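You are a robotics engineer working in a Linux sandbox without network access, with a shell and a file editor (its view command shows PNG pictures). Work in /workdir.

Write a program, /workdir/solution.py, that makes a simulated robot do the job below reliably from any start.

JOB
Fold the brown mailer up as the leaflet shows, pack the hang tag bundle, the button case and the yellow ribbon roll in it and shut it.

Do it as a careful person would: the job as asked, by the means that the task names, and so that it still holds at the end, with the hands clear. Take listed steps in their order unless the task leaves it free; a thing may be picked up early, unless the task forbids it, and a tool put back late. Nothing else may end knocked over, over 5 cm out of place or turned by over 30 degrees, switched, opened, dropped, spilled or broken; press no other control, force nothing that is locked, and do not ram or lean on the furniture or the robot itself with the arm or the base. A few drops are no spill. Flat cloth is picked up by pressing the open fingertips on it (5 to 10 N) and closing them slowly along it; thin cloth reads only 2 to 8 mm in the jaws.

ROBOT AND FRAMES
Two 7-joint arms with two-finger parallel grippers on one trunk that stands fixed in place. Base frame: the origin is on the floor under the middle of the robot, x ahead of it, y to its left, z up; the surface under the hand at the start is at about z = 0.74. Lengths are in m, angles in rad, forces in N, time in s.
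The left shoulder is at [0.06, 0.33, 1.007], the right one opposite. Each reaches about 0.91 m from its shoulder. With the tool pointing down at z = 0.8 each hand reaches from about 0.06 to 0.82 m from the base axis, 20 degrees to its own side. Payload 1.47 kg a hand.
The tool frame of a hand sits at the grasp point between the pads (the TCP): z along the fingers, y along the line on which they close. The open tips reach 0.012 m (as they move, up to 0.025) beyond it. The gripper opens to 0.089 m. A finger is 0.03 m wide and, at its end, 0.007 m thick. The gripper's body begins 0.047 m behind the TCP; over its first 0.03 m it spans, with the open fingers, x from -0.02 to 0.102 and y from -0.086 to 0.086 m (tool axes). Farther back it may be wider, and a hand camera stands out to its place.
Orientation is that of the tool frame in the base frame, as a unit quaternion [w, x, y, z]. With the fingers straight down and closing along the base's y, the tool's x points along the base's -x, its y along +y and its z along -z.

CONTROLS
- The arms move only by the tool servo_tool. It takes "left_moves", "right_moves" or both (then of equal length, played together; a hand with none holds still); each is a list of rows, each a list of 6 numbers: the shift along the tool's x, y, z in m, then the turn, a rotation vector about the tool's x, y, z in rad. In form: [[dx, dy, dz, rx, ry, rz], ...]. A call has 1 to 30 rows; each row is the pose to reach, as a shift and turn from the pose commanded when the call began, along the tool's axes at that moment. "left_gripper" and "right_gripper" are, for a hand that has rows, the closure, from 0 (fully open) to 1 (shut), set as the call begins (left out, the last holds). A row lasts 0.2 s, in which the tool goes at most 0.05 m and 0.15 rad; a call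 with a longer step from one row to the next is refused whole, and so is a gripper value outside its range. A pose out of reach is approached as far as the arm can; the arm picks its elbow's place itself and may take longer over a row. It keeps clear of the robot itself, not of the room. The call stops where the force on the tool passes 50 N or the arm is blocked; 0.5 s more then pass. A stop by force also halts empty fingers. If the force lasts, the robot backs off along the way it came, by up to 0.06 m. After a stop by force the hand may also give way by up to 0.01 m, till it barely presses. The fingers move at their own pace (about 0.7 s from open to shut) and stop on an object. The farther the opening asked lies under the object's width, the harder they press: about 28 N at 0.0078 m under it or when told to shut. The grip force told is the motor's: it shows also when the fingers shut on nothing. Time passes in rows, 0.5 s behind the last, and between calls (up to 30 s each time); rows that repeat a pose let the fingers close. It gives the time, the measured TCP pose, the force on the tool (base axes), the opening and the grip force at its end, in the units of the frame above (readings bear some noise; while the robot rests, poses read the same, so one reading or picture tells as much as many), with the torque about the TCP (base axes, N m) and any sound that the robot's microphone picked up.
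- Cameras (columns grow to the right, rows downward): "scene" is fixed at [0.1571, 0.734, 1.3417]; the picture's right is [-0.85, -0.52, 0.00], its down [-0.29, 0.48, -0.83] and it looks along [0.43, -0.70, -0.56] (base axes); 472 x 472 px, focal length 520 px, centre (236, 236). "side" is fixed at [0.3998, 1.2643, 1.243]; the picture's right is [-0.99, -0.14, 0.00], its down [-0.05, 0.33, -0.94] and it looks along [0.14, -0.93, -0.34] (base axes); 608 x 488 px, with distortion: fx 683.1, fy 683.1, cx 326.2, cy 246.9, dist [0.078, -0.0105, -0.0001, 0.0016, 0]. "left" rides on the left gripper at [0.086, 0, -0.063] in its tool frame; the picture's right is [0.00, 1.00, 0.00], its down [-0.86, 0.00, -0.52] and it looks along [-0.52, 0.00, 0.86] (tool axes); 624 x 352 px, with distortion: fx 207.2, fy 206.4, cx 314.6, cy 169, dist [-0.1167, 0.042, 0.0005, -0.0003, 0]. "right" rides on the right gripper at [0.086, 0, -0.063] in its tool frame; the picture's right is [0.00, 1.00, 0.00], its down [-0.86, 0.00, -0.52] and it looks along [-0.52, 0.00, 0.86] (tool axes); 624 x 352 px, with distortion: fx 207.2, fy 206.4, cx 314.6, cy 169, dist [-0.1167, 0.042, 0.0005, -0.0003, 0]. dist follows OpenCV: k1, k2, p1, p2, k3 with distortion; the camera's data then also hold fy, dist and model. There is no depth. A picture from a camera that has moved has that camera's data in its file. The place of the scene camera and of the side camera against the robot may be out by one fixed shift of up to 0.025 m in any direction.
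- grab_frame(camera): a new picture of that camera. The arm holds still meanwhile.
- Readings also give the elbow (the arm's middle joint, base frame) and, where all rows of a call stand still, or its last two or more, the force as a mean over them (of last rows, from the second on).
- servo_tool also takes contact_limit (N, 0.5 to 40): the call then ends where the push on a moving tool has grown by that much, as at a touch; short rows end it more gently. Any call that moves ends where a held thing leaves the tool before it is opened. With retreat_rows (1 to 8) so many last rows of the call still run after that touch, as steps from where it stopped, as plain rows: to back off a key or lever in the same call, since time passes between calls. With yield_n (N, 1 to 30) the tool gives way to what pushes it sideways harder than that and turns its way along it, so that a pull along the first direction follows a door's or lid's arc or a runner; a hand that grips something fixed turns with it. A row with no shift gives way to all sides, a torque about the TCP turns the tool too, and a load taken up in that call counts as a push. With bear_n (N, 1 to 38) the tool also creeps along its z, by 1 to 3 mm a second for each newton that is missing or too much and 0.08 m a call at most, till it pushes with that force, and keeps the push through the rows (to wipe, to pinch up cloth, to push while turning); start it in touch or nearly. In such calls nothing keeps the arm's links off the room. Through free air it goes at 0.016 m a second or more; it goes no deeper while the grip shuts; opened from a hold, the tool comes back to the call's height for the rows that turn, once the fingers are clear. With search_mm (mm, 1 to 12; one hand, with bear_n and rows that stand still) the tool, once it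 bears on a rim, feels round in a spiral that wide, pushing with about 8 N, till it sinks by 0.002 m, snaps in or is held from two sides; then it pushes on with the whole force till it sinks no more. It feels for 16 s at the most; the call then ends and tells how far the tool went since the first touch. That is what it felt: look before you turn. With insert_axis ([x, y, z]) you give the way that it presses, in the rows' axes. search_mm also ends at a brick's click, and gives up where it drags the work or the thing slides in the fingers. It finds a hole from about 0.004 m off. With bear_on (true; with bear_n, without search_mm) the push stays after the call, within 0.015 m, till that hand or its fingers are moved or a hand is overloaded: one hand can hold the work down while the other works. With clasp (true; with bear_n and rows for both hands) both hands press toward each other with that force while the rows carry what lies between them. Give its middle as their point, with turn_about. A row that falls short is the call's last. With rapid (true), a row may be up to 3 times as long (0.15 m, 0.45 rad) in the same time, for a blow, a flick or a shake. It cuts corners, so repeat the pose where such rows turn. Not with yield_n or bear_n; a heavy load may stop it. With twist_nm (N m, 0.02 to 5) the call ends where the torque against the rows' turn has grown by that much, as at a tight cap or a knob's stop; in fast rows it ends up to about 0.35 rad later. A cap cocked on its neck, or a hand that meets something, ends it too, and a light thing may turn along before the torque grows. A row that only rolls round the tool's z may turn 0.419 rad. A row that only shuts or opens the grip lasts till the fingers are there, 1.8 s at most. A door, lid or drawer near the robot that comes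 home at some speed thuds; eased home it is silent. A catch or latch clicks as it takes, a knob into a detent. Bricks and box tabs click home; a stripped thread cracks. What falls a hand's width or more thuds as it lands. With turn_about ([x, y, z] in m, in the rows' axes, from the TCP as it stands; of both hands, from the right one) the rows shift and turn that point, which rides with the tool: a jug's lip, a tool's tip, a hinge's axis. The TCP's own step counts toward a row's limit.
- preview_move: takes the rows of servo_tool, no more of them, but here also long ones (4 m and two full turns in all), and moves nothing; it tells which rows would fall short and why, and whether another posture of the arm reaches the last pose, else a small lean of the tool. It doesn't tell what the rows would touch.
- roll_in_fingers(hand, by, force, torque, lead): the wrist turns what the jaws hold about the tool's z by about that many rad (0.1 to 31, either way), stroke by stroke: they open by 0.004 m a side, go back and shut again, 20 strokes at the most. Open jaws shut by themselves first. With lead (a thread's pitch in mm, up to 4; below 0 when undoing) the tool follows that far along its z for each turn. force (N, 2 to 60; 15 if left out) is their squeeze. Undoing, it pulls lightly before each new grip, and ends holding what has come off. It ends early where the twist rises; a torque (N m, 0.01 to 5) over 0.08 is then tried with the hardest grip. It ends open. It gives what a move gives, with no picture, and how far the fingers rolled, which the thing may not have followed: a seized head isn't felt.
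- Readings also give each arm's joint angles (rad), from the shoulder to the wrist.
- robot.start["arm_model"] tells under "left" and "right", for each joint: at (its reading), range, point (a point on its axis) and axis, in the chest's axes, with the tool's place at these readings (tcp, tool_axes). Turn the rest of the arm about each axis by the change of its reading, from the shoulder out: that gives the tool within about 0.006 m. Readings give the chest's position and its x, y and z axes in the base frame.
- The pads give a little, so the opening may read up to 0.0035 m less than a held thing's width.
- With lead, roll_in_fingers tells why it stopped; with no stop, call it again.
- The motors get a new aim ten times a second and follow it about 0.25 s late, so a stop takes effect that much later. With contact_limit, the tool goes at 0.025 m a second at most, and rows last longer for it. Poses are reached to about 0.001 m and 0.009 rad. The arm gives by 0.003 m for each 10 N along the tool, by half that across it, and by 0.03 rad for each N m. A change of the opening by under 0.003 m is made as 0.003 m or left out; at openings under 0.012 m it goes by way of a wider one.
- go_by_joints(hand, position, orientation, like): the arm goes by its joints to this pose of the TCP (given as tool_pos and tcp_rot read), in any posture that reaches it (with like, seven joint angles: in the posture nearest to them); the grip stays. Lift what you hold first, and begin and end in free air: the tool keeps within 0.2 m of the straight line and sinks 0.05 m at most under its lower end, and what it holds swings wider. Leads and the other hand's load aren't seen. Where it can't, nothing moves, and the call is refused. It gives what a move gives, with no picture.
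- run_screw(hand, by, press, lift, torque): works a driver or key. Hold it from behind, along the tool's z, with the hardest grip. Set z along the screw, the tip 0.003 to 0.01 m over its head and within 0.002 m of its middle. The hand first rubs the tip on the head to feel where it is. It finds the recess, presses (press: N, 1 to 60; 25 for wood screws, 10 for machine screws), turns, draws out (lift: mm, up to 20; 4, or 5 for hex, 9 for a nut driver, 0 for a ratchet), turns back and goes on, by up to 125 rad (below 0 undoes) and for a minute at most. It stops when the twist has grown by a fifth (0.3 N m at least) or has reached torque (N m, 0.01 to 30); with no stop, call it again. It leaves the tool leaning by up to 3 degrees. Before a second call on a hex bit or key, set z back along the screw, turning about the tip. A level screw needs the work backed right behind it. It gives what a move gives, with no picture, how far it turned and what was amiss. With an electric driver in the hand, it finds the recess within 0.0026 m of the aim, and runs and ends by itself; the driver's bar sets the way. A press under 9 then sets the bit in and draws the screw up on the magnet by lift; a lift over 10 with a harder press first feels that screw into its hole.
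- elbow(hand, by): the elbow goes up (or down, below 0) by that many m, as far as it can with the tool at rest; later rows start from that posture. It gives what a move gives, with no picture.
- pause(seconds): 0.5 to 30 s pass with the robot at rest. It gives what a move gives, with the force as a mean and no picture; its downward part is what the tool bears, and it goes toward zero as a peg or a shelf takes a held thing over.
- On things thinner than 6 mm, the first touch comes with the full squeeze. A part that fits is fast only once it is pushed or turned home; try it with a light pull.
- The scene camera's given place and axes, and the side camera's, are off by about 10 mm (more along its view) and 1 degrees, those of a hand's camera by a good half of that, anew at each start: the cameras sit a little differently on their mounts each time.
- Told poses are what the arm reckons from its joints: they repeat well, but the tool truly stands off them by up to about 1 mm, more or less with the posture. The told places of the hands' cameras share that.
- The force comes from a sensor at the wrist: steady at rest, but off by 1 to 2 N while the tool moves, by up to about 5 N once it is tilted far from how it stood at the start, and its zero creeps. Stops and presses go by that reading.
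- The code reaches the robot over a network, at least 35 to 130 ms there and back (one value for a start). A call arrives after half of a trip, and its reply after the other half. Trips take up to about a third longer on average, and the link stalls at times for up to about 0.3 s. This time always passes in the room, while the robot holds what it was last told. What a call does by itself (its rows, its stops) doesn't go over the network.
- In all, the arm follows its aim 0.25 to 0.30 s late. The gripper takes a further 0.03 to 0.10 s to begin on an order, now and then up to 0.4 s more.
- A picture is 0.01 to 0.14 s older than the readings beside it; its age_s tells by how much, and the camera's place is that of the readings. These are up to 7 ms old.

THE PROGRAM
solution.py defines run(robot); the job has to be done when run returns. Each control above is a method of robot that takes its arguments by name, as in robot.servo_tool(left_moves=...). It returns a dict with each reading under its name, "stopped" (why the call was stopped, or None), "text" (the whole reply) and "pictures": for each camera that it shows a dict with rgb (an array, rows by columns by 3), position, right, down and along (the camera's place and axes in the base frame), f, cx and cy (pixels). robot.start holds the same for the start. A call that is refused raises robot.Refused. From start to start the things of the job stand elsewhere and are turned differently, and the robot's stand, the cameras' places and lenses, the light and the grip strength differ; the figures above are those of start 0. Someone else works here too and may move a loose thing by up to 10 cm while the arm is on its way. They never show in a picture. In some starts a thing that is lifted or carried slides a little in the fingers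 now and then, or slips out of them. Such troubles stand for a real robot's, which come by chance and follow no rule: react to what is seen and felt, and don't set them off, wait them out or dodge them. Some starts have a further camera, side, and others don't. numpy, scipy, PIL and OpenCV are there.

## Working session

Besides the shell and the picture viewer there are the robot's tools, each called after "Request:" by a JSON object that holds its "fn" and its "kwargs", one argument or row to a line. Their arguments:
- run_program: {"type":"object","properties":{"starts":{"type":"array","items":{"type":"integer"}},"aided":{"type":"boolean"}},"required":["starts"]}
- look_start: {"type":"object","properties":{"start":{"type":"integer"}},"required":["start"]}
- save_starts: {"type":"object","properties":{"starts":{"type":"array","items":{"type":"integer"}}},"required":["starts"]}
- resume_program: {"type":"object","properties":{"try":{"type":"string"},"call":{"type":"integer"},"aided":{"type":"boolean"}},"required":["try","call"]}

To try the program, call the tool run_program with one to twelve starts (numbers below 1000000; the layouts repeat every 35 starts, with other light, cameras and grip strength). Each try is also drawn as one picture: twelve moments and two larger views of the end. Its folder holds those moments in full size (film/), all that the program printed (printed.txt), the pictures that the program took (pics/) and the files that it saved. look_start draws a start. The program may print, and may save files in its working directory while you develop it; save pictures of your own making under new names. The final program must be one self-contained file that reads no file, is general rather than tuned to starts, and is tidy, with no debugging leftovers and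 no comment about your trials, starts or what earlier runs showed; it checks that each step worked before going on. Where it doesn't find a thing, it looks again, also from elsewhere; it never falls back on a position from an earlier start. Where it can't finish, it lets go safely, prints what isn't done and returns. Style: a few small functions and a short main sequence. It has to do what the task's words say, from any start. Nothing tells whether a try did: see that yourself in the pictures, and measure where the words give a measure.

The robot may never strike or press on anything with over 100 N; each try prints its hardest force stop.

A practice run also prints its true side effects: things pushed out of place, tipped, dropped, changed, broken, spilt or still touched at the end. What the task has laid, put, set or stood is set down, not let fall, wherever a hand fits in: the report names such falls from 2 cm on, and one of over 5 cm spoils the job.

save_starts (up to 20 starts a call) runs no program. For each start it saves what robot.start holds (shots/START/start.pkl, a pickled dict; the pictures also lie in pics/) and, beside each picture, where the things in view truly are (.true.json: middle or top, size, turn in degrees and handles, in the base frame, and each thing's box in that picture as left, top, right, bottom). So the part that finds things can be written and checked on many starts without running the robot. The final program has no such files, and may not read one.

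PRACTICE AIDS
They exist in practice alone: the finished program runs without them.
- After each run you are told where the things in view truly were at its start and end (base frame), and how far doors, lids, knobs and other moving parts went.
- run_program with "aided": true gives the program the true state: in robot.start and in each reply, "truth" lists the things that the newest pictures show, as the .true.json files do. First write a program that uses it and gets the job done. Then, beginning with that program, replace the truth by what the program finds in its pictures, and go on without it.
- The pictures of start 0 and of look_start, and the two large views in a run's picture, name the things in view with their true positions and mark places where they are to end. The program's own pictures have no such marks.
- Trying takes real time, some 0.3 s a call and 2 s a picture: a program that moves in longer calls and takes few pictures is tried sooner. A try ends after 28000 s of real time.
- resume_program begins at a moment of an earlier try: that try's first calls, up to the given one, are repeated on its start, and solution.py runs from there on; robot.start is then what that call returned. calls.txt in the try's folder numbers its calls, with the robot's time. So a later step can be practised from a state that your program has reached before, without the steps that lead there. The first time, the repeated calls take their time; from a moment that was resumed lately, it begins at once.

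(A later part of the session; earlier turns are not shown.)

View /workdir/view/a.png

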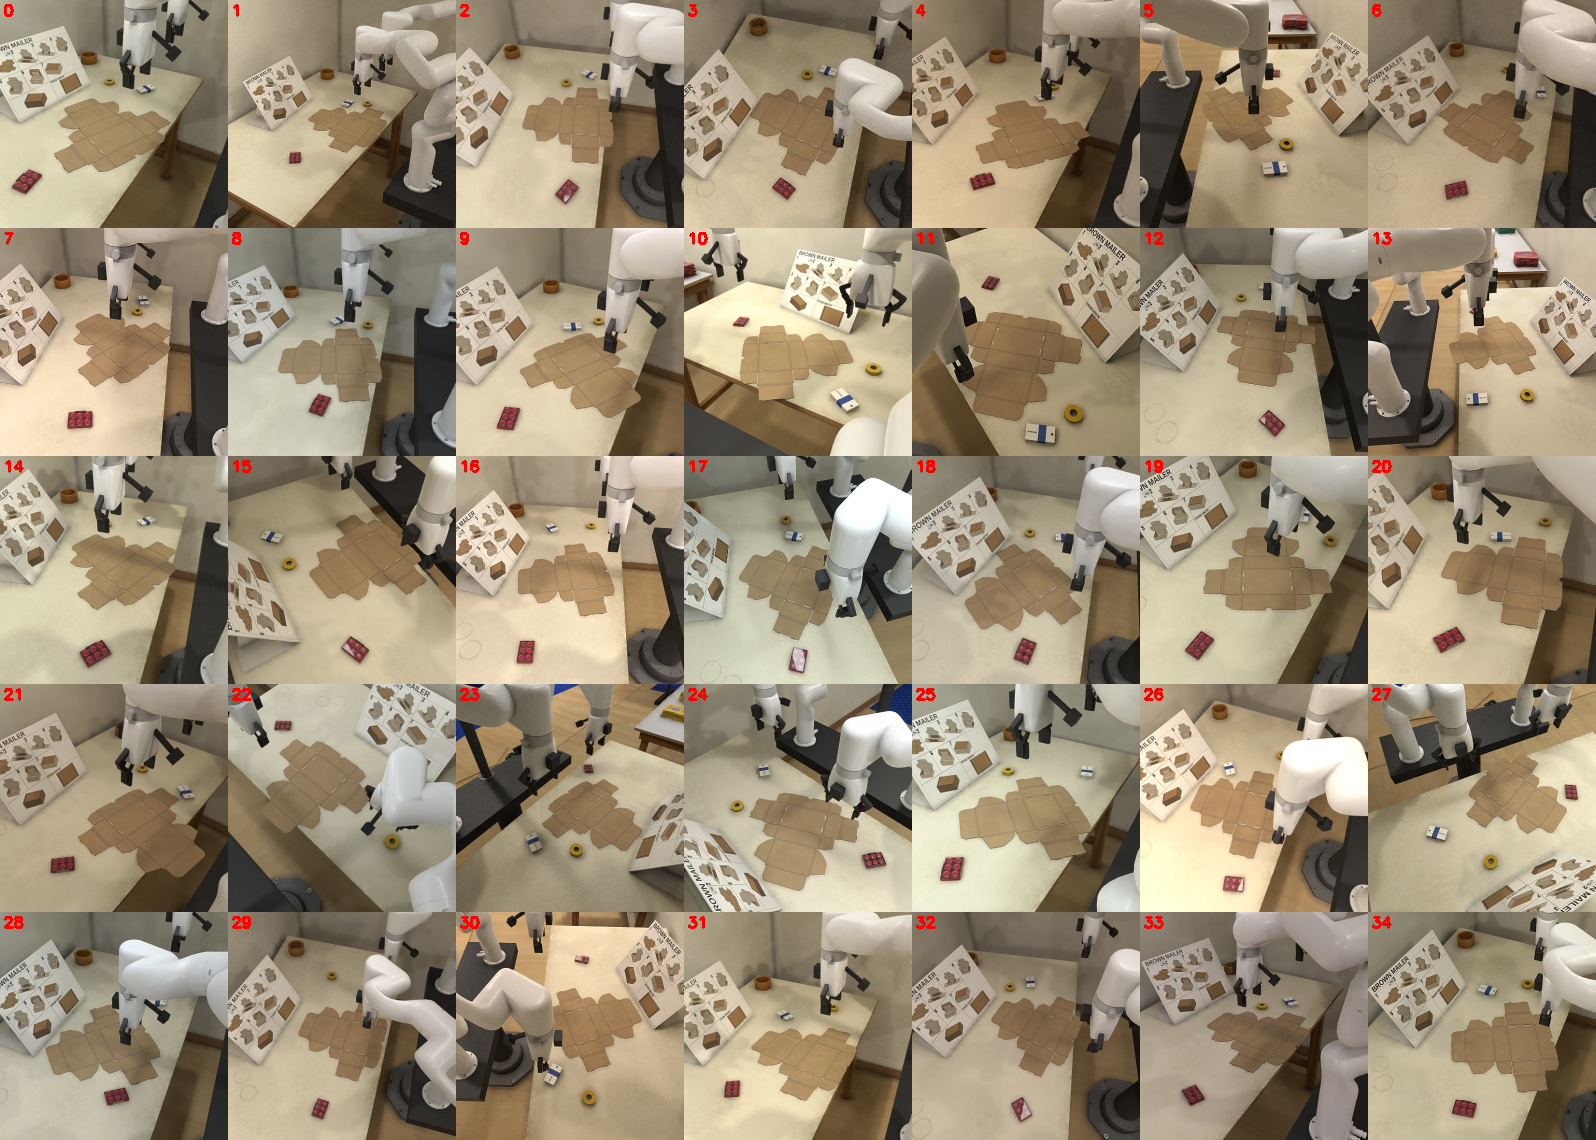

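Request:
{"fn": "run_program", "kwargs": {
  "starts": [33,6,26,32,13],
  "aided": true
}}

```text
start 33: the program ran to its end; ended at 634 s after 280 calls; force stops 1, the hardest at 60 N; side effects: none; picture: runs/052_start33/film.png
truly, at the start (base frame, m): brown mailer middle [0.428, -0.004, 0.741], turned -92.0 degrees; hang tag bundle middle [0.49, -0.325, 0.748], turned -37.0 degrees; brown mailer inside top [0.432, -0.005, 0.743], turned -92.0 degrees; button case middle [0.498, 0.416, 0.748], turned 152.0 degrees; yellow ribbon roll middle [0.59, -0.217, 0.748], turned -40.0 degrees; brown mailer left wall top middle [0.434, 0.155, 0.741], turned to 0.0 degrees (shut 90.0, open 0.0); brown mailer left outer wall middle [0.433, 0.12, 0.741], turned to -0.0 degrees (shut 90.0, open 0.0); brown mailer left inner wall middle [0.435, 0.19, 0.741], turned to 0.0 degrees (shut 90.0, open 0.0); brown mailer left back ear middle [0.521, 0.108, 0.741], turned to 0.0 degrees (shut 90.0, open 0.0); brown mailer left front ear middle [0.343, 0.115, 0.741], turned to -0.0 degrees (shut 90.0, open 0.0); brown mailer right inner wall middle [0.42, -0.198, 0.741], turned to 0.0 degrees (shut 90.0, open 0.0); brown mailer right wall top middle [0.421, -0.164, 0.741], turned to 0.0 degrees (shut 90.0, open 0.0); brown mailer back wall middle [0.518, -0.008, 0.741], turned to -0.0 degrees (shut 90.0, open 0.0); brown mailer right outer wall middle [0.423, -0.129, 0.741], turned to -0.0 degrees (shut 90.0, open 0.0); brown mailer front wall middle [0.337, -0.001, 0.741], turned to 0.0 degrees (shut 90.0, open 0.0); brown mailer left lid wing middle [0.612, 0.094, 0.741], turned to 0.0 degrees (shut 90.0, open 0.0)
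truly, at the end (base frame, m): brown mailer middle [0.45, 0.06, 0.741], turned -55.0 degrees; hang tag bundle middle [0.512, -0.392, 0.748], turned -37.0 degrees; brown mailer inside top [0.454, 0.062, 0.743], turned -55.0 degrees; button case middle [0.501, 0.442, 0.748], turned 153.0 degrees; yellow ribbon roll middle [0.375, -0.391, 0.748], turned -40.0 degrees; brown mailer tuck flap middle [0.499, 0.094, 0.947], turned to 0.8 degrees (shut 90.0, open 0.0); brown mailer left lid wing middle [0.437, 0.178, 0.863], turned to 7.3 degrees (shut 90.0, open 0.0); brown mailer lid middle [0.499, 0.094, 0.862], turned to 0.5 degrees (shut 90.0, open 0.0); brown mailer right lid wing middle [0.559, 0.007, 0.863], turned to 0.0 degrees (shut 90.0, open 0.0); brown mailer right wall top middle [0.502, -0.014, 0.805], turned to 81.6 degrees (shut 90.0, open 0.0); brown mailer left wall top middle [0.399, 0.134, 0.805], turned to 83.9 degrees (shut 90.0, open 0.0); brown mailer back wall middle [0.499, 0.093, 0.773], turned to 89.5 degrees (shut 90.0, open 0.0); brown mailer left back ear middle [0.426, 0.152, 0.772], turned to 89.5 degrees (shut 90.0, open 0.0); brown mailer right front ear middle [0.475, -0.033, 0.771], turned to 89.5 degrees (shut 90.0, open 0.0); brown mailer right outer wall middle [0.504, -0.017, 0.773], turned to 89.6 degrees (shut 90.0, open 0.0); brown mailer right inner wall middle [0.5, -0.011, 0.774], turned to 97.7 degrees (shut 90.0, open 0.0)
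truly, parts that move: brown mailer left wall top turns from 90 (shut) to 0 (open) degrees: 0 at the start, -8.7 to 98.5 on the way, 83.9 at the end; brown mailer left outer wall turns from 90 (shut) to 0 (open) degrees: -0 at the start, -0.1 to 91.8 on the way, 89.6 at the end; brown mailer left inner wall turns from 90 (shut) to 0 (open) degrees: 0 at the start, -10.7 to 108.7 on the way, 95.4 at the end; brown mailer left back ear turns from 90 (shut) to 0 (open) degrees: 0 at the start, -1.2 to 148.5 on the way, 89.5 at the end; brown mailer left front ear turns from 90 (shut) to 0 (open) degrees: -0 at the start, -19.7 to 154.4 on the way, 89.5 at the end; brown mailer right inner wall turns from 90 (shut) to 0 (open) degrees: 0 at the start, 0 to 109 on the way, 97.7 at the end; brown mailer right wall top turns from 90 (shut) to 0 (open) degrees: 0 at the start, -0.6 to 99 on the way, 81.6 at the end; brown mailer back wall turns from 90 (shut) to 0 (open) degrees: -0 at the start, -0.6 to 91.8 on the way, 89.5 at the end
  survey (427,-5,268) err[-1.4 -1.4]-0.1 
  edge 314.6219025667245 [ -6.3  -3.8 -12.    0.1   0.5  -0. ] [ 4.6  1.1 -5.3 -0.   0.   0. ] but[493.2 410.9]152 han[ 487.3 -323.4]143 yel[ 588.  -217.1]0
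  look (427,-6,268) o0.98 err[-1.4 -1.6]-0.1 
  look (388,54,-67) o0.98 err[-1.3 -1.3]0.1 
  look (393,55,-67) o0.98 err[-0.8 -1.5]-0.2 F49/50
  look (395,49,-72) o0.99 err[-1.2 -1.5]0.4 B43/43
  look (397,49,-72) o0.98 err[-1.1 -0.6]0.3 eRF0/-8 eLF-1/-8 F84/85
  look (397,50,-72) o0.95 err[-0.8 -0.1]0.2 tuck8/2 lid0/9 B85/80
  look (489,24,-90) o0.95 err[-1.3 -1.5]-0.1 
  look (491,24,-89) o0.96 err[-0.6 -1.8]0.1 eRB92/88 eRF90/86
  look (493,25,-90) o0.96 err[-1.  -1.4]0.2 eLB87/87 eLF87/85
  look (495,26,-89) o0.93 err[-1.8 -1.5]-0.4 Rt93/81 Ri94/98 Ro91/90
  #274 TROUBLE a move was cut short: stopped in row 9 (left hand): the force on the tool passed its limit at 60 N (the readings are from after the stop); the commanded pose is now the measured one
  #274 TROUBLE the robot refused a call: it found no way there; nothing moved
Gave up: the robot refused a call: it found no way there; nothing moved. Not done: roll the left wall in; pack the things; fold the tuck flap; fold the wings in; shut the lid.

start 6: the program ran to its end; ended at 761 s after 318 calls; force stops 1, the hardest at 51 N; side effects: none; picture: runs/052_start6/film.png
truly, at the start (base frame, m): brown mailer middle [0.547, 0.14, 0.741], turned 163.0 degrees; hang tag bundle middle [0.343, -0.192, 0.748], turned -73.0 degrees; brown mailer inside top [0.546, 0.136, 0.743], turned 163.0 degrees; button case middle [0.548, 0.436, 0.748], turned -148.0 degrees; yellow ribbon roll middle [0.562, -0.33, 0.748], turned 95.0 degrees; brown mailer tuck flap middle [0.469, -0.113, 0.741], turned to -0.0 degrees (shut 90.0, open 0.0); brown mailer lid middle [0.494, -0.031, 0.741], turned to -0.0 degrees (shut 90.0, open 0.0); brown mailer right lid wing middle [0.393, -0.001, 0.741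], turned to 0.0 degrees (shut 90.0, open 0.0); brown mailer left lid wing middle [0.594, -0.063, 0.741], turned to 0.0 degrees (shut 90.0, open 0.0); brown mailer right inner wall middle [0.362, 0.197, 0.741], turned to 0.0 degrees (shut 90.0, open 0.0); brown mailer right wall top middle [0.395, 0.187, 0.741], turned to 0.0 degrees (shut 90.0, open 0.0); brown mailer right front ear middle [0.463, 0.26, 0.741], turned to -0.0 degrees (shut 90.0, open 0.0); brown mailer right outer wall middle [0.428, 0.177, 0.741], turned to -0.0 degrees (shut 90.0, open 0.0); brown mailer back wall middle [0.52, 0.053, 0.741], turned to -0.0 degrees (shut 90.0, open 0.0); brown mailer right back ear middle [0.41, 0.089, 0.741], turned to 0.0 degrees (shut 90.0, open 0.0); brown mailer left back ear middle [0.632, 0.02, 0.741], turned to 0.0 degrees (shut 90.0, open 0.0)
truly, at the end (base frame, m): brown mailer middle [0.506, -0.075, 0.741], turned -94.0 degrees; hang tag bundle middle [0.368, -0.395, 0.748], turned -72.0 degrees; brown mailer inside top [0.51, -0.075, 0.743], turned -94.0 degrees; button case middle [0.548, 0.436, 0.748], turned -148.0 degrees; yellow ribbon roll middle [0.497, -0.391, 0.748], turned 94.0 degrees; brown mailer tuck flap middle [0.569, -0.079, 0.947], turned to 1.0 degrees (shut 90.0, open 0.0); brown mailer right lid wing middle [0.561, -0.184, 0.863], turned to -0.1 degrees (shut 90.0, open 0.0); brown mailer left lid wing middle [0.57, 0.026, 0.863], turned to 9.9 degrees (shut 90.0, open 0.0); brown mailer lid middle [0.568, -0.079, 0.862], turned to -0.5 degrees (shut 90.0, open 0.0); brown mailer right wall top middle [0.501, -0.165, 0.805], turned to 84.0 degrees (shut 90.0, open 0.0); brown mailer left inner wall middle [0.513, 0.038, 0.805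], turned to 47.0 degrees (shut 90.0, open 0.0); brown mailer left wall top middle [0.515, 0.065, 0.786], turned to 61.3 degrees (shut 90.0, open 0.0); brown mailer right inner wall middle [0.501, -0.161, 0.774], turned to 95.3 degrees (shut 90.0, open 0.0); brown mailer right outer wall middle [0.5, -0.168, 0.773], turned to 89.6 degrees (shut 90.0, open 0.0); brown mailer right back ear middle [0.534, -0.167, 0.772], turned to 89.5 degrees (shut 90.0, open 0.0); brown mailer right front ear middle [0.468, -0.163, 0.772], turned to 89.5 degrees (shut 90.0, open 0.0)
truly, parts that move: brown mailer tuck flap turns from 90 (shut) to 0 (open) degrees: -0 at the start, -0 to 1.9 on the way, 1 at the end; brown mailer lid turns from 90 (shut) to 0 (open) degrees: -0 at the start, -0.5 to 21.2 on the way, -0.5 at the end; brown mailer right lid wing turns from 90 (shut) to 0 (open) degrees: 0 at the start, -0.2 to 0.1 on the way, -0.1 at the end; brown mailer left lid wing turns from 90 (shut) to 0 (open) degrees: 0 at the start, 0 to 9.9 on the way, 9.9 at the end; brown mailer right inner wall turns from 90 (shut) to 0 (open) degrees: 0 at the start, -0.1 to 109.7 on the way, 95.3 at the end; brown mailer right wall top turns from 90 (shut) to 0 (open) degrees: 0 at the start, -0.6 to 96.5 on the way, 84 at the end; brown mailer right front ear turns from 90 (shut) to 0 (open) degrees: -0 at the start, -8 to 146.1 on the way, 89.5 at the end; brown mailer right outer wall turns from 90 (shut) to 0 (open) degrees: -0 at the start, -0 to 90.4 on the way, 89.6 at the end
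  survey (547,139,163) err[ 0.2 -0.6]-0.4 
  edge 265.70680706503623 [ -0.4   2.1 -12.2  -0.1   0.4  -0.2] [ 1.1 -5.3 -3.8 -0.3 -0.2 -0.3] but[543.2 432.1]33 han[ 341.1 -186.7]107 yel[ 558.2 -328.6]162
  look (547,139,163) o0.98 err[-0.  -0.6]-0.3 
  look (370,36,245) o0.98 err[-0.6 -0.1]0.0 
  look (337,50,-66) o0.98 err[0.  0.6]-0.2 
  look (341,50,-66) o0.98 err[-0.7 -0.3]-0.3 F51/51
  look (340,42,-71) o0.98 err[-0.5 -0.1]-0.5 B43/43
  look (348,43,-73) o0.98 err[-1.  -0.2]0.1 
  look (349,42,-72) o0.94 err[ 0.3 -0.6]0.5 lid0/10 B86/80
  look (490,25,-90) o0.97 err[-0.5 -0.7]-0.1 
  look (492,26,-89) o0.97 err[-0.4 -0.4]-0.3 eRB90/87 eRF89/86
  look (495,26,-90) o0.96 err[0.2 0. ]-0.4 eLB96/87 eLF93/88
  look (499,28,-90) o0.93 err[-0.9  0.2]-0.0 Rt90/85 Ro89/90 Ri90/95 eRF84/90
  #306 TROUBLE a move was cut short: stopped in row 7 (left hand): the force on the tool passed its limit at 51 N (the readings are from after the stop); the commanded pose is now the measured one
  look (507,-76,-94) o0.94 err[ 0.7 -0.9]0.2 lid7/-0 wL0/10 Li88/47 Lt87/61
Gave up: a move was cut short: stopped in row 7 (left hand): the force on the tool passed its limit at 51 N (the readings are from after the stop); the commanded pose is now the measured one. Not done: roll the left wall in; pack the things; fold the tuck flap; fold the wings in; shut the lid.

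start 26: the program ran to its end; ended at 758 s after 333 calls; force stops 0; side effects: none; picture: runs/052_start26/film.png
truly, at the start (base frame, m): brown mailer middle [0.595, 0.131, 0.741], turned -81.0 degrees; hang tag bundle middle [0.807, -0.036, 0.748], turned 131.0 degrees; brown mailer inside top [0.599, 0.132, 0.743], turned -81.0 degrees; button case middle [0.539, 0.463, 0.748], turned -161.0 degrees; yellow ribbon roll middle [0.586, -0.235, 0.748], turned -123.0 degrees; brown mailer right front ear middle [0.526, 0.002, 0.741], turned to -0.0 degrees (shut 90.0, open 0.0); brown mailer right inner wall middle [0.626, -0.06, 0.741], turned to 0.0 degrees (shut 90.0, open 0.0); brown mailer right wall top middle [0.621, -0.027, 0.741], turned to 0.0 degrees (shut 90.0, open 0.0); brown mailer right outer wall middle [0.615, 0.008, 0.741], turned to -0.0 degrees (shut 90.0, open 0.0); brown mailer front wall middle [0.506, 0.117, 0.741], turned to 0.0 degrees (shut 90.0, open 0.0); brown mailer left front ear middle [0.489, 0.232, 0.741], turned to -0.0 degrees (shut 90.0, open 0.0); brown mailer left inner wall middle [0.564, 0.323, 0.741], turned to 0.0 degrees (shut 90.0, open 0.0); brown mailer left wall top middle [0.57, 0.289, 0.741], turned to 0.0 degrees (shut 90.0, open 0.0); brown mailer left outer wall middle [0.575, 0.255, 0.741], turned to -0.0 degrees (shut 90.0, open 0.0); brown mailer right back ear middle [0.702, 0.031, 0.741], turned to 0.0 degrees (shut 90.0, open 0.0); brown mailer left back ear middle [0.665, 0.26, 0.741], turned to 0.0 degrees (shut 90.0, open 0.0)
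truly, at the end (base frame, m): brown mailer middle [0.512, -0.019, 0.741], turned -90.0 degrees; hang tag bundle middle [0.662, 0.469, 0.748], turned 130.0 degrees; brown mailer inside top [0.516, -0.019, 0.743], turned -90.0 degrees; button case middle [0.539, 0.463, 0.748], turned -161.0 degrees; yellow ribbon roll middle [0.494, -0.389, 0.748], turned -125.0 degrees; brown mailer tuck flap middle [0.574, -0.019, 0.947], turned to 1.0 degrees (shut 90.0, open 0.0); brown mailer left lid wing middle [0.57, 0.086, 0.863], turned to 8.3 degrees (shut 90.0, open 0.0); brown mailer right lid wing middle [0.573, -0.125, 0.863], turned to 0.1 degrees (shut 90.0, open 0.0); brown mailer lid middle [0.573, -0.019, 0.862], turned to -0.2 degrees (shut 90.0, open 0.0); brown mailer left inner wall middle [0.512, 0.088, 0.812], turned to 38.5 degrees (shut 90.0, open 0.0); brown mailer right wall top middle [0.512, -0.109, 0.805], turned to 84.9 degrees (shut 90.0, open 0.0); brown mailer left wall top middle [0.512, 0.115, 0.792], turned to 59.3 degrees (shut 90.0, open 0.0); brown mailer right outer wall middle [0.512, -0.113, 0.773], turned to 89.6 degrees (shut 90.0, open 0.0); brown mailer right inner wall middle [0.512, -0.106, 0.774], turned to 94.4 degrees (shut 90.0, open 0.0); brown mailer left back ear middle [0.546, 0.072, 0.772], turned to 86.0 degrees (shut 90.0, open 0.0); brown mailer left front ear middle [0.48, 0.072, 0.772], turned to 86.6 degrees (shut 90.0, open 0.0)
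truly, parts that move: brown mailer right front ear turns from 90 (shut) to 0 (open) degrees: -0 at the start, -16.7 to 148.8 on the way, 89.5 at the end; brown mailer right inner wall turns from 90 (shut) to 0 (open) degrees: 0 at the start, 0 to 110.2 on the way, 94.4 at the end; brown mailer right wall top turns from 90 (shut) to 0 (open) degrees: 0 at the start, -0.5 to 98.6 on the way, 84.9 at the end; brown mailer right outer wall turns from 90 (shut) to 0 (open) degrees: -0 at the start, -0 to 90.4 on the way, 89.6 at the end; brown mailer front wall turns from 90 (shut) to 0 (open) degrees: 0 at the start, -0.2 to 142.4 on the way, 90 at the end; brown mailer left front ear turns from 90 (shut) to 0 (open) degrees: -0 at the start, -16.7 to 146.3 on the way, 86.6 at the end; brown mailer left inner wall turns from 90 (shut) to 0 (open) degrees: 0 at the start, -10.3 to 69.8 on the way, 38.5 at the end; brown mailer left wall top turns from 90 (shut) to 0 (open) degrees: 0 at the start, -24.2 to 101.6 on the way, 59.3 at the end
  survey (596,132,279) err[1.1 1.5]-0.1 
  edge 415.4042559343774 [ 0.5  3.4  4.8  0.7  0.3 -0.4] [ 4.8 -0.3 -6.1  0.1 -0.7  0.7] but[533.6 460.1]20 han[810.4 -39. ]131 yel[ 583.7 -234. ]177
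  #14 TROUBLE something is in the way of the yellow ribbon roll
  #22 TROUBLE the yellow ribbon roll is not where it was
  look (596,133,279) o0.98 err[1.1 1.5]-0.1 
  look (477,37,-62) o0.99 err[1.  0.9]-0.2 
  look (485,50,-65) o0.99 err[0.2 0.6]-0.0 
  look (490,50,-65) o0.99 err[0.8 1.2]-0.1 F46/49
  look (489,43,-70) o0.98 err[0.8 0.9]-0.2 F44/38
  look (492,43,-70) o0.98 err[0.2 1.2]-0.1 eRF0/-5 eLF-0/-5 F84/84
  look (492,43,-70) o0.95 err[0.2 1.1]-0.2 lid0/9 B86/80
  look (500,25,-90) o0.96 err[0.4 1. ]-0.3 
  look (503,25,-90) o0.97 err[0.4 1. ]-0.1 eRB88/88 eRF82/88
  look (506,25,-90) o0.97 err[0.9 0.9]0.1 eLB92/87 eLF89/86
  look (510,26,-91) o0.93 err[-0.9  0.4]-0.7 Rt93/85 Ro90/90 Ri94/94
  #323 TROUBLE the left wall did not click home
  look (513,-18,-90) o0.95 err[0.6 1.1]-0.4 wL0/8 lid8/-0 Li85/38 Lt80/59
Gave up: the left wall did not click home. Not done: roll the left wall in; pack the things; fold the tuck flap; fold the wings in; shut the lid.

start 32: the program ran to its end; ended at 712 s after 308 calls; force stops 0; side effects: none; picture: runs/052_start32/film.png
truly, at the start (base frame, m): brown mailer middle [0.578, -0.109, 0.741], turned -106.0 degrees; hang tag bundle middle [0.726, -0.414, 0.748], turned -76.0 degrees; brown mailer inside top [0.582, -0.111, 0.743], turned -106.0 degrees; button case middle [0.648, 0.261, 0.748], turned 130.0 degrees; yellow ribbon roll middle [0.83, -0.356, 0.748], turned 139.0 degrees; brown mailer right inner wall middle [0.523, -0.296, 0.741], turned to 0.0 degrees (shut 90.0, open 0.0); brown mailer left front ear middle [0.526, 0.027, 0.741], turned to -0.0 degrees (shut 90.0, open 0.0); brown mailer right wall top middle [0.533, -0.263, 0.741], turned to 0.0 degrees (shut 90.0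, open 0.0); brown mailer right outer wall middle [0.543, -0.229, 0.741], turned to -0.0 degrees (shut 90.0, open 0.0); brown mailer right front ear middle [0.46, -0.196, 0.741], turned to -0.0 degrees (shut 90.0, open 0.0); brown mailer front wall middle [0.492, -0.084, 0.741], turned to 0.0 degrees (shut 90.0, open 0.0); brown mailer left outer wall middle [0.614, 0.01, 0.741], turned to -0.0 degrees (shut 90.0, open 0.0); brown mailer left wall top middle [0.624, 0.044, 0.741], turned to 0.0 degrees (shut 90.0, open 0.0); brown mailer right back ear middle [0.631, -0.246, 0.741], turned to 0.0 degrees (shut 90.0, open 0.0); brown mailer left inner wall middle [0.633, 0.077, 0.741], turned to 0.0 degrees (shut 90.0, open 0.0); brown mailer right lid wing middle [0.721, -0.262, 0.741], turned to 0.0 degrees (shut 90.0, open 0.0)
truly, at the end (base frame, m): brown mailer middle [0.562, 0.003, 0.741], turned -89.0 degrees; hang tag bundle middle [0.726, -0.414, 0.748], turned -76.0 degrees; brown mailer inside top [0.566, 0.003, 0.743], turned -89.0 degrees; button case middle [0.526, 0.438, 0.748], turned 129.0 degrees; yellow ribbon roll middle [0.522, -0.416, 0.748], turned 142.0 degrees; brown mailer tuck flap middle [0.624, 0.004, 0.947], turned to 1.0 degrees (shut 90.0, open 0.0); brown mailer left lid wing middle [0.619, 0.109, 0.863], turned to 7.5 degrees (shut 90.0, open 0.0); brown mailer right lid wing middle [0.625, -0.102, 0.863], turned to -0.3 degrees (shut 90.0, open 0.0); brown mailer lid middle [0.624, 0.004, 0.862], turned to 0.5 degrees (shut 90.0, open 0.0); brown mailer left inner wall middle [0.561, 0.108, 0.815], turned to 34.9 degrees (shut 90.0, open 0.0); brown mailer right wall top middle [0.564, -0.088, 0.805], turned to 84.5 degrees (shut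 90.0, open 0.0); brown mailer left wall top middle [0.56, 0.134, 0.794], turned to 57.8 degrees (shut 90.0, open 0.0); brown mailer right outer wall middle [0.564, -0.091, 0.773], turned to 89.6 degrees (shut 90.0, open 0.0); brown mailer right inner wall middle [0.564, -0.084, 0.774], turned to 94.8 degrees (shut 90.0, open 0.0); brown mailer left back ear middle [0.594, 0.095, 0.772], turned to 86.2 degrees (shut 90.0, open 0.0); brown mailer right front ear middle [0.531, -0.088, 0.772], turned to 89.5 degrees (shut 90.0, open 0.0)
truly, parts that move: brown mailer right inner wall turns from 90 (shut) to 0 (open) degrees: 0 at the start, 0 to 109.8 on the way, 94.8 at the end; brown mailer left front ear turns from 90 (shut) to 0 (open) degrees: -0 at the start, -13.8 to 155.5 on the way, 91.1 at the end; brown mailer right wall top turns from 90 (shut) to 0 (open) degrees: 0 at the start, -0.4 to 98.5 on the way, 84.5 at the end; brown mailer right outer wall turns from 90 (shut) to 0 (open) degrees: -0 at the start, -0 to 90.4 on the way, 89.6 at the end; brown mailer right front ear turns from 90 (shut) to 0 (open) degrees: -0 at the start, -13.8 to 146.9 on the way, 89.5 at the end; brown mailer front wall turns from 90 (shut) to 0 (open) degrees: 0 at the start, -0.2 to 141.5 on the way, 89.4 at the end; brown mailer left outer wall turns from 90 (shut) to 0 (open) degrees: -0 at the start, -0.1 to 91.9 on the way, 51.5 at the end; brown mailer left wall top turns from 90 (shut) to 0 (open) degrees: 0 at the start, -26.1 to 98.5 on the way, 57.8 at the end
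  survey (577,-110,253) err[-0.6 -0.7]-0.3 
  edge 464.1361029800244 [ 2.9 -0.5 -5.2 -0.4 -0.2 -0.1] [ 5.7  1.4 10.2 -0.1 -0.4  0.5] but[642.9 260.4]128 han[ 722.5 -415.3]105 -
  look (577,-110,253) o0.98 err[-0.7 -0.9]-0.3 
  look (533,48,-65) o0.99 err[-1.  -0.8]-0.3 
  look (539,50,-66) o0.99 err[-1.1 -0. ]-0.3 F47/50
  look (542,45,-71) o0.98 err[-1.  -0.7]-0.4 
  look (546,45,-71) o0.98 err[-0.7 -0.7]-0.3 F83/84
  look (546,46,-71) o0.94 err[-0.9 -0.4]-0.1 lid0/9 B86/80
  look (548,24,-90) o0.96 err[-0.8  0.1]-0.3 
  look (550,24,-90) o0.97 err[-1.1 -0.9]-0.2 eRB89/86 eRF86/86
  look (555,24,-91) o0.96 err[-1.2 -0.2]-0.1 eLB88/87 eLF92/90
  look (560,25,-91) o0.90 err[-2.2 -1.2]-0.6 Rt89/85 Ro91/90 Ri90/95 eRB85/90
  #298 TROUBLE the left wall did not click home
  look (561,3,-89) o0.94 err[-1.4 -0.3]-0.5 wL-0/8 lid7/0 Li87/35 Lt80/58
Gave up: the left wall did not click home. Not done: roll the left wall in; pack the things; fold the tuck flap; fold the wings in; shut the lid.

start 13: the program ran to its end; ended at 713 s after 312 calls; force stops 0; side effects: none; picture: runs/052_start13/film.png
truly, at the start (base frame, m): brown mailer middle [0.557, 0.008, 0.741], turned 105.0 degrees; hang tag bundle middle [0.388, -0.341, 0.748], turned 0.0 degrees; brown mailer inside top [0.553, 0.006, 0.743], turned 105.0 degrees; button case middle [0.419, 0.298, 0.748], turned -135.0 degrees; yellow ribbon roll middle [0.591, -0.338, 0.748], turned -92.0 degrees; brown mailer right back ear middle [0.44, 0.096, 0.741], turned to 0.0 degrees (shut 90.0, open 0.0); brown mailer right outer wall middle [0.524, 0.128, 0.741], turned to -0.0 degrees (shut 90.0, open 0.0); brown mailer right wall top middle [0.514, 0.162, 0.741], turned to 0.0 degrees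 (shut 90.0, open 0.0); brown mailer right lid wing middle [0.355, 0.061, 0.741], turned to 0.0 degrees (shut 90.0, open 0.0); brown mailer right inner wall middle [0.505, 0.195, 0.741], turned to 0.0 degrees (shut 90.0, open 0.0); brown mailer back wall middle [0.469, -0.017, 0.741], turned to -0.0 degrees (shut 90.0, open 0.0); brown mailer lid middle [0.384, -0.04, 0.741], turned to -0.0 degrees (shut 90.0, open 0.0); brown mailer right front ear middle [0.612, 0.143, 0.741], turned to -0.0 degrees (shut 90.0, open 0.0); brown mailer front wall middle [0.644, 0.031, 0.741], turned to 0.0 degrees (shut 90.0, open 0.0); brown mailer tuck flap middle [0.302, -0.063, 0.741], turned to -0.0 degrees (shut 90.0, open 0.0); brown mailer left back ear middle [0.502, -0.128, 0.741], turned to 0.0 degrees (shut 90.0, open 0.0)
truly, at the end (base frame, m): brown mailer middle [0.501, 0.006, 0.741], turned -90.0 degrees; hang tag bundle middle [0.472, -0.39, 0.748], turned 1.0 degrees; brown mailer inside top [0.505, 0.006, 0.743], turned -90.0 degrees; button case middle [0.498, 0.444, 0.748], turned -125.0 degrees; yellow ribbon roll middle [0.606, -0.391, 0.748], turned -92.0 degrees; brown mailer tuck flap middle [0.544, 0.006, 0.946], turned to 1.0 degrees (shut 90.0, open 0.0); brown mailer left lid wing middle [0.555, 0.111, 0.862], turned to -1.3 degrees (shut 90.0, open 0.0); brown mailer right lid wing middle [0.554, -0.1, 0.862], turned to -0.1 degrees (shut 90.0, open 0.0); brown mailer lid middle [0.554, 0.006, 0.862], turned to 7.7 degrees (shut 90.0, open 0.0); brown mailer right wall top middle [0.5, -0.085, 0.805], turned to 84.3 degrees (shut 90.0, open 0.0); brown mailer left inner wall middle [0.501, 0.149, 0.792], turned to 13.4 degrees (shut 90.0, open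 0.0); brown mailer left front ear middle [0.465, 0.105, 0.773], turned to 69.7 degrees (shut 90.0, open 0.0); brown mailer right inner wall middle [0.5, -0.081, 0.774], turned to 95.0 degrees (shut 90.0, open 0.0); brown mailer right outer wall middle [0.5, -0.088, 0.773], turned to 89.6 degrees (shut 90.0, open 0.0); brown mailer left back ear middle [0.534, 0.097, 0.772], turned to 87.6 degrees (shut 90.0, open 0.0); brown mailer right front ear middle [0.466, -0.084, 0.773], turned to 89.5 degrees (shut 90.0, open 0.0)
truly, parts that move: brown mailer right back ear turns from 90 (shut) to 0 (open) degrees: 0 at the start, -4.1 to 147.7 on the way, 89.5 at the end; brown mailer right outer wall turns from 90 (shut) to 0 (open) degrees: -0 at the start, -0 to 90.4 on the way, 89.6 at the end; brown mailer right wall top turns from 90 (shut) to 0 (open) degrees: 0 at the start, -0.6 to 98.9 on the way, 84.3 at the end; brown mailer right lid wing turns from 90 (shut) to 0 (open) degrees: 0 at the start, -0.1 to 0 on the way, -0.1 at the end; brown mailer right inner wall turns from 90 (shut) to 0 (open) degrees: 0 at the start, 0 to 108.6 on the way, 95 at the end; brown mailer back wall turns from 90 (shut) to 0 (open) degrees: -0 at the start, -0.8 to 91.7 on the way, 90.9 at the end; brown mailer lid turns from 90 (shut) to 0 (open) degrees: -0 at the start, -0 to 20.8 on the way, 7.7 at the end; brown mailer right front ear turns from 90 (shut) to 0 (open) degrees: -0 at the start, -18.8 to 146.8 on the way, 89.5 at the end
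  survey (557,8,106) err[ 0.3 -0.3]0.2 
  edge 315.5535814677349 [ -0.9   5.6 -14.5  -0.7  -0.   -0.2] [  1.4  -0.1 -19.8  -0.2   0.3  -0.3] but[417.7 295.8]45 han[ 385.2 -339.3]0 yel[ 590.2 -338.1]172
  look (557,8,105) o0.98 err[-0.2  0.1]0.1 
  look (505,-26,19) o0.98 err[-0.1  1.7]0.2 
  look (389,47,-66) o0.98 err[0.1 0.8]-0.1 
  look (394,47,-66) o0.98 err[0.6 1.2]0.2 F48/51
  look (392,39,-72) o0.98 err[0.2 0.7]0.2 B42/42
  look (395,39,-72) o0.98 err[0.7 0.7]0.0 eRF0/-7 eLF0/-7 F84/85
  look (398,40,-73) o0.94 err[3.3 1.8]-1.0 tuck7/2 lid0/9 B86/80
  look (491,25,-90) o0.95 err[0.8 0.2]-0.1 
  look (493,25,-90) o0.96 err[0.8 0.3]0.1 eRB91/87 eRF83/86
  look (495,26,-90) o0.96 err[0.9 0.7]0.3 eLB92/88 eLF90/86
  look (498,26,-89) o0.92 err[0.  0.1]-0.4 Rt89/84 Ro91/90 Ri90/95
  #302 TROUBLE the left wall did not click home
  look (501,5,-90) o0.87 err[-0.2 -0.5]-0.0 lid12/8 Li84/13 eLF86/70
Gave up: the left wall did not click home. Not done: roll the left wall in; pack the things; fold the tuck flap; fold the wings in; shut the lid.
```

```bash
cd /workdir; for d in runs/052*; do echo $d $(tail -1 $d/log.txt); done
```

```text
runs/052_start13 end real 1366
runs/052_start26 end real 1379
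runs/052_start32 end real 1279
runs/052_start33 end real 1174
runs/052_start6 end real 1412
```

```bash
cd /workdir && sed -n '/^== 8/,$p' runs/052_start33/log.txt | cut -c1-230 | head -32; echo; sed -n '/^== 8/,$p' runs/052_start32/log.txt | cut -c1-230 | head -26; grep -B3 -A8 "#14 TROUBLE" runs/052_start26/log.txt | cut -c1-200
```

```text
== 8 roll the left wall in after call 234 clock 537.2 real 941
   swing left [-2.3  1.2  2.1  2.7 -0.2  0.5  0.4] 544.9
#236 raise_side:955 l[-267  -15   75]F[-0.5  0.3 -0.4]w0 r[ 81 -59  97]F[-0.6  1.   0.2]w39 m[0 0]y0t0 F88
#237 raise_side:957 l[-257  -15   27]F[-0.6  0.1 -0.3]w0 r[ 52 -59  35]F[-0.7  0.9  0.1]w39 m[0 0]y0t0 B91 F88
#238 pinch_card:800 l[-257  -15   27]F[-0.5  0.  -0.2]w0 r[ 52 -59  34]F[-0.4  1.   0. ]w3 m[1 0]y0t0 B91 F90
#239 raise_side:959 l[-257  -15   27]F[-0.5  0.1 -0.2]w0 r[ 56 -59  61]F[-0.5  0.9 -0.6]w3 m[1 0]y0t8 B91 F90
#240 raise_side:961 l[-210  -16   27]F[-0.6  0.2 -0.2]w0 r[ 56 -59  61]F[-0.6  0.8 -0.5]w3 m[1 0]y-0t8 B91 F90
#241 raise_side:962 l[-207  -15   46]F[-0.5  0.1 -1.4]w0 r[ 52 -59  34]F[-0.3  1.1  0.5]w3 m[1 1]y-0t0 F90 Li7 Lo20 Lt8
#242 raise_side:963 l[-112  -14  102]F[-10.9   0.7   0.6]w0 r[ 57 -57  38]F[10.6 -0.4  9.1]w3 m[5 4]y-1t7 F90 eLF89 Li-11 wL3 Lo78 Lt-9
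#243 raise_side:964 l[-126  -15   80]F[-4.5 -0.2  0.2]w48 r[ 55 -56  37]F[6.7 1.  7.5]w3 m[2 3]y-1t6 F90 eLF89 Li-8 Lo76 Lt-7
#244 raise_side:965 l[-87 -13  71]F[-16.7  -0.3   2.3]w48 r[ 65 -53  37]F[19.3  2.2  9.4]w3 m[15  8]y-2t13 F90 eLB98 eLF106 Li4 Lo91
#245 tuck_in_side:971 l[-86  -8  40]F[-29.1  -9.2  20.4]w44 r[ 70 -52  30]F[25.   5.9 -5.1]w4 m[45 10]y-6t0 F89 eLB117 eLF154 Li8 Lo92 Lt34
#246 tuck_in_side:973 l[-84  -6  36]F[-18.7  -4.   21.4]w35 r[ 68 -53  31]F[21.3  5.1 -2.9]w4 m[45  9]y-6t1 F89 eLB112 eLF138 Li10 Lo92 Lt38
#247 tuck_in_side:973 l[-83  -7  34]F[-12.8  -3.9  25.2]w29 r[ 66 -52  32]F[19.   5.6 -1.2]w4 m[44  9]y-6t1 F90 eLB104 eLF120 Li9 Lo91 Lt42
#248 tuck_in_side:973 l[-81  -7  34]F[-8.6 -4.9 28.4]w23 r[ 65 -52  34]F[17.   5.9  0.1]w4 m[43  9]y-6t2 F90 eLB102 eLF112 Li9 Lo91 Lt44
#249 tuck_in_side:973 l[-82  -8  34]F[-4.5 -4.5 27. ]w17 r[ 61 -52  34]F[11.6  7.1 -0.3]w4 m[40  9]y-5t2 F89 eLB95 eLF98 Li10 Lo91 Lt46
#250 tuck_in_side:973 l[-85 -10  34]F[-1.7 -5.1 15.6]w12 r[ 57 -53  35]F[ 4.9  7.8 -1.6]w4 m[35  8]y-5t2 F89 eLB90 eLF90 Li10 Lo90 Lt48
#251 tuck_in_side:974 l[-89 -10  29]F[-3.1 -2.9  5.1]w6 r[ 54 -56  34]F[ 2.7  4.5 -1.7]w3 m[29  4]y-2t2 F89 eLB90 eLF90 Li10 Lo90 Lt56
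#252 tuck_in_side:975 l[-88  -9  28]F[-6.8 -6.3 24.3]w5 r[ 54 -56  34]F[ 2.7  5.2 -2.8]w3 m[29  4]y-2t1 F89 eLB90 eLF90 Li9 Lo90 Lt58
#253 tuck_in_side:976 l[-93 -10  30]F[-8.7 -0.1  0.9]w22 r[ 56 -58  33]F[7.2 1.2 0. ]w3 m[29  1]y-1t1 F90 eLB90 eLF90 Li6 Lo90 Lt52
#254 press_side_home:983 l[-89 -39  96]F[-1.  -0.3 -0.5]w24 r[ 51 -59  34]F[-0.2  0.9 -0.2]w3 m[22  0]y0t3 F90 eLF89 wL7 Lo83 Lt31
#255 press_side_home:984 l[-88  10  78]F[-1.1  0.1  2.2]w0 r[ 52 -60  33]F[ 0.1  1.1 -1.8]w3 m[23  0]y-0t2 F90 eLF89 Li3 wL7 Lo78 Lt39
#256 press_side_home:985 l[-87  10  64]F[-1.1 -0.1  4.2]w0 r[ 52 -59  33]F[-0.4  0.7 -2.3]w3 m[25  0]y0t1 F90 eLF89 Li3 wL7 Lo83 Lt44
#257 press_side_home:986 l[-101  -50  105]F[-0.9 -0.3 -0.3]w0 r[ 51 -59  34]F[-0.1  1.  -0.7]w3 m[25  0]y-0t1 F90 eLF89 wL7 Lo66 Lt32
#258 roll_side:1008 l[-76 -32  95]F[-1.9 -0.2  0.4]w48 r[ 52 -60  33]F[ 1.   0.7 -1.4]w3 m[25  0]y-0t1 F90 eLF90 Li5 wL7 Lo90 Lt46
#259 tuck_in_side:971 l[-71  -9  34]F[ 1.1 -0.7  1.4]w48 r[ 51 -59  33]F[-2.3  1.8 -1.8]w3 m[24  0]y-0t1 F90 eLB90 eLF90 Li60 wL7 Lo89 Lt98
#260 tuck_in_side:973 l[-70  -9  32]F[ 6.9 -1.6  8.2]w39 r[ 49 -59  33]F[-5.7  3.  -4. ]w3 m[23  0]y-0t1 F90 eLB90 eLF90 Li62 wL7 Lo89 Lt98
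#261 tuck_in_side:973 l[-69  -9  31]F[11.9 -2.8 14. ]w33 r[ 47 -60  33]F[-9.   3.9 -5.1]w3 m[21  0]y0t1 F90 eLB90 eLF90 Li63 wL7 Lo89 Lt98
#262 tuck_in_side:973 l[-68 -10  31]F[15.  -4.3 17.7]w27 r[ 45 -60  32]F[-12.4   4.8  -6.5]w3 m[18  0]y0t1 F90 eLB89 eLF90 Li63 wL7 Lo89 Lt98
#263 tuck_in_side:973 l[-68 -10  31]F[19.9 -4.5 16.7]w23 r[ 43 -60  32]F[-17.2   5.7  -7.8]w3 m[16 -1]y0t1 F90 eLB90 eLF90 Li64 wL7 Lo89 Lt97
#264 tuck_in_side:973 l[-75 -11  33]F[17.4 -3.   9.9]w15 r[ 41 -61  33]F[-18.    5.1  -6.2]w3 m[14 -1]y1t1 F89 eLB90 eLF90 Li98 wL7 Lo89 Lt74
#265 tuck_in_side:974 l[-76 -11  33]F[16.5 -3.1 10.2]w10 r[ 43 -60  34]F[-16.2   4.1  -4.4]w3 m[15 -1]y0t1 F89 eLB90 eLF90 Li109 wL7 Lo90 Lt71

== 8 roll the left wall in after call 244 clock 569.0 real 944
   swing left [-2.   1.1  1.9  2.5 -0.2  0.4  0.3] 577.0
#246 raise_side:955 l[-267  -16   75]F[ 0.5 -0.1 -0.3]w0 r[ 82 -59  97]F[-0.3 -0.6  0.1]w39 m[0 0]y0t0 F88
#247 raise_side:957 l[-257  -16   27]F[ 0.5 -0.3 -0.3]w0 r[ 52 -58  35]F[-0.5 -0.3  0.3]w39 m[0 0]y0t0 B91 F88
#248 pinch_card:800 l[-257  -16   27]F[ 0.7 -0.3 -0.2]w0 r[ 52 -59  34]F[-0.6 -0.1  0. ]w3 m[0 1]y0t0 B91 F90
#249 raise_side:959 l[-257  -16   27]F[ 0.6 -0.2 -0.1]w0 r[ 55 -59  61]F[-0.3 -0.2 -0.8]w3 m[0 0]y0t8 B91 F90
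#250 raise_side:961 l[-211  -16   28]F[ 0.5 -0.1 -0.1]w0 r[ 56 -59  61]F[-0.3 -0.1 -0.7]w3 m[0 0]y0t8 B91 F90
#251 raise_side:962 l[-207  -15   46]F[ 0.4  0.2 -1. ]w0 r[ 52 -58  35]F[ 0.1 -0.9  0.4]w3 m[0 1]y0t0 B91 F90 Li7 Lo21 Lt8
#252 raise_side:963 l[-116  -12  103]F[-7.2  3.2  0.4]w0 r[ 63 -55  36]F[7.4 0.5 1.7]w3 m[11  6]y-2t4 F91 Li-10 wL3 Lo76 Lt-7
#253 raise_side:964 l[-126  -15   80]F[-3.5  0.   0.5]w48 r[ 55 -56  38]F[5.7 0.1 7.2]w3 m[1 4]y-1t7 F90 eLB89 Li-7 Lo75 Lt-6
#254 raise_side:965 l[-96  -8  77]F[-29.   -1.9  13.5]w45 r[ 67 -50  39]F[21.8  0.5 11. ]w4 m[19 12]y-4t18 F90 eLB89 Li-9 Lo85 Lt-26
#255 tuck_in_side:971 l[-89  -7  34]F[-24.6  -4.3   5.9]w44 r[ 73 -51  29]F[23.9  4.  -3.5]w4 m[48 11]y-6t2 F89 eLB115 eLF156 Li7 Lo92 Lt38
#256 tuck_in_side:973 l[-86  -8  32]F[-16.8  -6.1  10.8]w35 r[ 68 -53  29]F[17.8  4.1 -5.8]w5 m[47  9]y-6t1 F89 eLB110 eLF137 Li8 Lo92 Lt41
#257 tuck_in_side:973 l[-86  -8  29]F[-12.1  -6.8  15. ]w28 r[ 65 -53  30]F[14.3  4.8 -4.5]w5 m[46 10]y-6t2 F90 eLB103 eLF119 Li10 Lo91 Lt44
#258 tuck_in_side:973 l[-85  -8  29]F[-7.2 -5.5 16.4]w22 r[ 63 -53  31]F[11.2  5.  -3.3]w5 m[44 10]y-6t2 F90 eLB101 eLF112 Li11 Lo91 Lt46
#259 tuck_in_side:973 l[-85  -9  29]F[-3.8 -6.1 15.9]w16 r[ 60 -53  32]F[ 7.5  5.6 -3.4]w5 m[41  9]y-6t2 F90 eLB96 eLF102 Li11 Lo91 Lt48
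#260 tuck_in_side:973 l[-88 -11  29]F[-1.8 -6.   6.4]w12 r[ 57 -54  33]F[ 3.7  6.  -3.4]w5 m[37  8]y-6t2 F90 eLB93 eLF95 Li10 Lo90 Lt51
#261 tuck_in_side:974 l[-88 -11  29]F[-1.1 -5.6  5.7]w5 r[ 55 -54  33]F[ 2.3  5.9 -2.8]w4 m[33  7]y-3t2 F89 eLB92 eLF93 Li10 Lo90 Lt56
#262 tuck_in_side:975 l[-89  -9  25]F[-3.4 -4.8 16. ]w4 r[ 56 -54  32]F[ 2.5  6.2 -4.6]w3 m[33  7]y-3t2 F89 eLB92 eLF93 Li8 Lo90 Lt62
#263 tuck_in_side:976 l[-94 -10  29]F[-7.2 -1.   2.7]w22 r[ 56 -58  33]F[ 6.8  0.2 -1.3]w3 m[31  2]y-1t2 F89 eLB92 eLF92 Li5 Lo90 Lt54
#264 press_side_home:983 l[-90 -39  95]F[-0.2 -0.2  0.2]w24 r[ 51 -59  33]F[-0.  -0.4 -0.8]w3 m[24  0]y0t2 F90 wL8 Lo80 Lt36
#265 press_side_home:984 l[-89  10  78]F[-0.5 -0.2  3.4]w0 r[ 52 -59  33]F[ 0.4  0.2 -2.9]w3 m[25  0]y0t2 F88 Li4 wL8 Lo75 Lt45
#266 press_side_home:985 l[-88  10  67]F[-1.5 -2.1  9.6]w0 r[ 52 -59  33]F[-0.2  0.4 -4.2]w3 m[26  0]y0t2 F87 eLB89 wL8 Lo81 Lt46
#267 press_side_home:986 l[-100  -50  105]F[-0.1 -0.4  0. ]w0 r[ 52 -59  34]F[ 0.2  0.1 -0.5]w3 m[25  0]y-0t2 B88 F87 Lo64 Lt34
#268 roll_side:1008 l[-76 -32  94]F[-1.  -0.5  1.4]w48 r[ 52 -59  33]F[ 1.1  0.1 -1.3]w3 m[26  0]y0t3 F87 Li5 wL8 Lo90 Lt51
#269 tuck_in_side:971 l[-63 -12  36]F[ 9.6 -2.5  3.9]w53 r[ 45 -60  34]F[-9.5  2.5 -3.7]w3 m[19 -1]y0t3 F87 eLB89 Li62 Lo89 Lt98
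#13 pick_up:604 r[361 -66  39]F[ 0.1 -0.3 -0.5]w89 m[ 1 -1]y0t0  @[ 541 -212    9]y-124t0
   ! servo_tool stopped in row 7 (right hand): the force on the tool changed by as much as was asked; the commanded pose now lies on the row's line, as far along as the tool got
#14 pick_up:605 r[361 -66  20]F[-0.1 -0.2  0.4]w89 m[ 1 -1]y0t0  @[ 527 -204    8]y-124t0
  #14 TROUBLE something is in the way of the yellow ribbon roll
#15 let_go:245 r[361 -66  20]F[-0.1 -0.3  0.1]w89 m[ 1 -1]y0t0 
#16 let_go:248 r[349 -65  89]F[-0.1 -0.2 -0.4]w89 m[ 1 -1]y0t0 
   swing left [ 0.   0.1  0.2  1.5 -0.   1.5  1.7] 45.9
#21 pick_up:598 r[360 -65 112]F[-0.3  0.1  0.2]w89 m[ 1 -1]y0t0  @[ 527 -204    8]y-124t0
  #22 TROUBLE the yellow ribbon roll is not where it was
#23 let_go:245 r[360 -66 112]F[-0.4 -0.  -0.1]w89 m[ 1 -1]y0t0 
#24 let_go:248 r[348 -65 181]F[-0.3 -0.1 -0.4]w89 m[ 1 -1]y0t0 
   swing left [ 0.   0.1  0.2  1.5 -0.   1.5  1.7] 65.4
```

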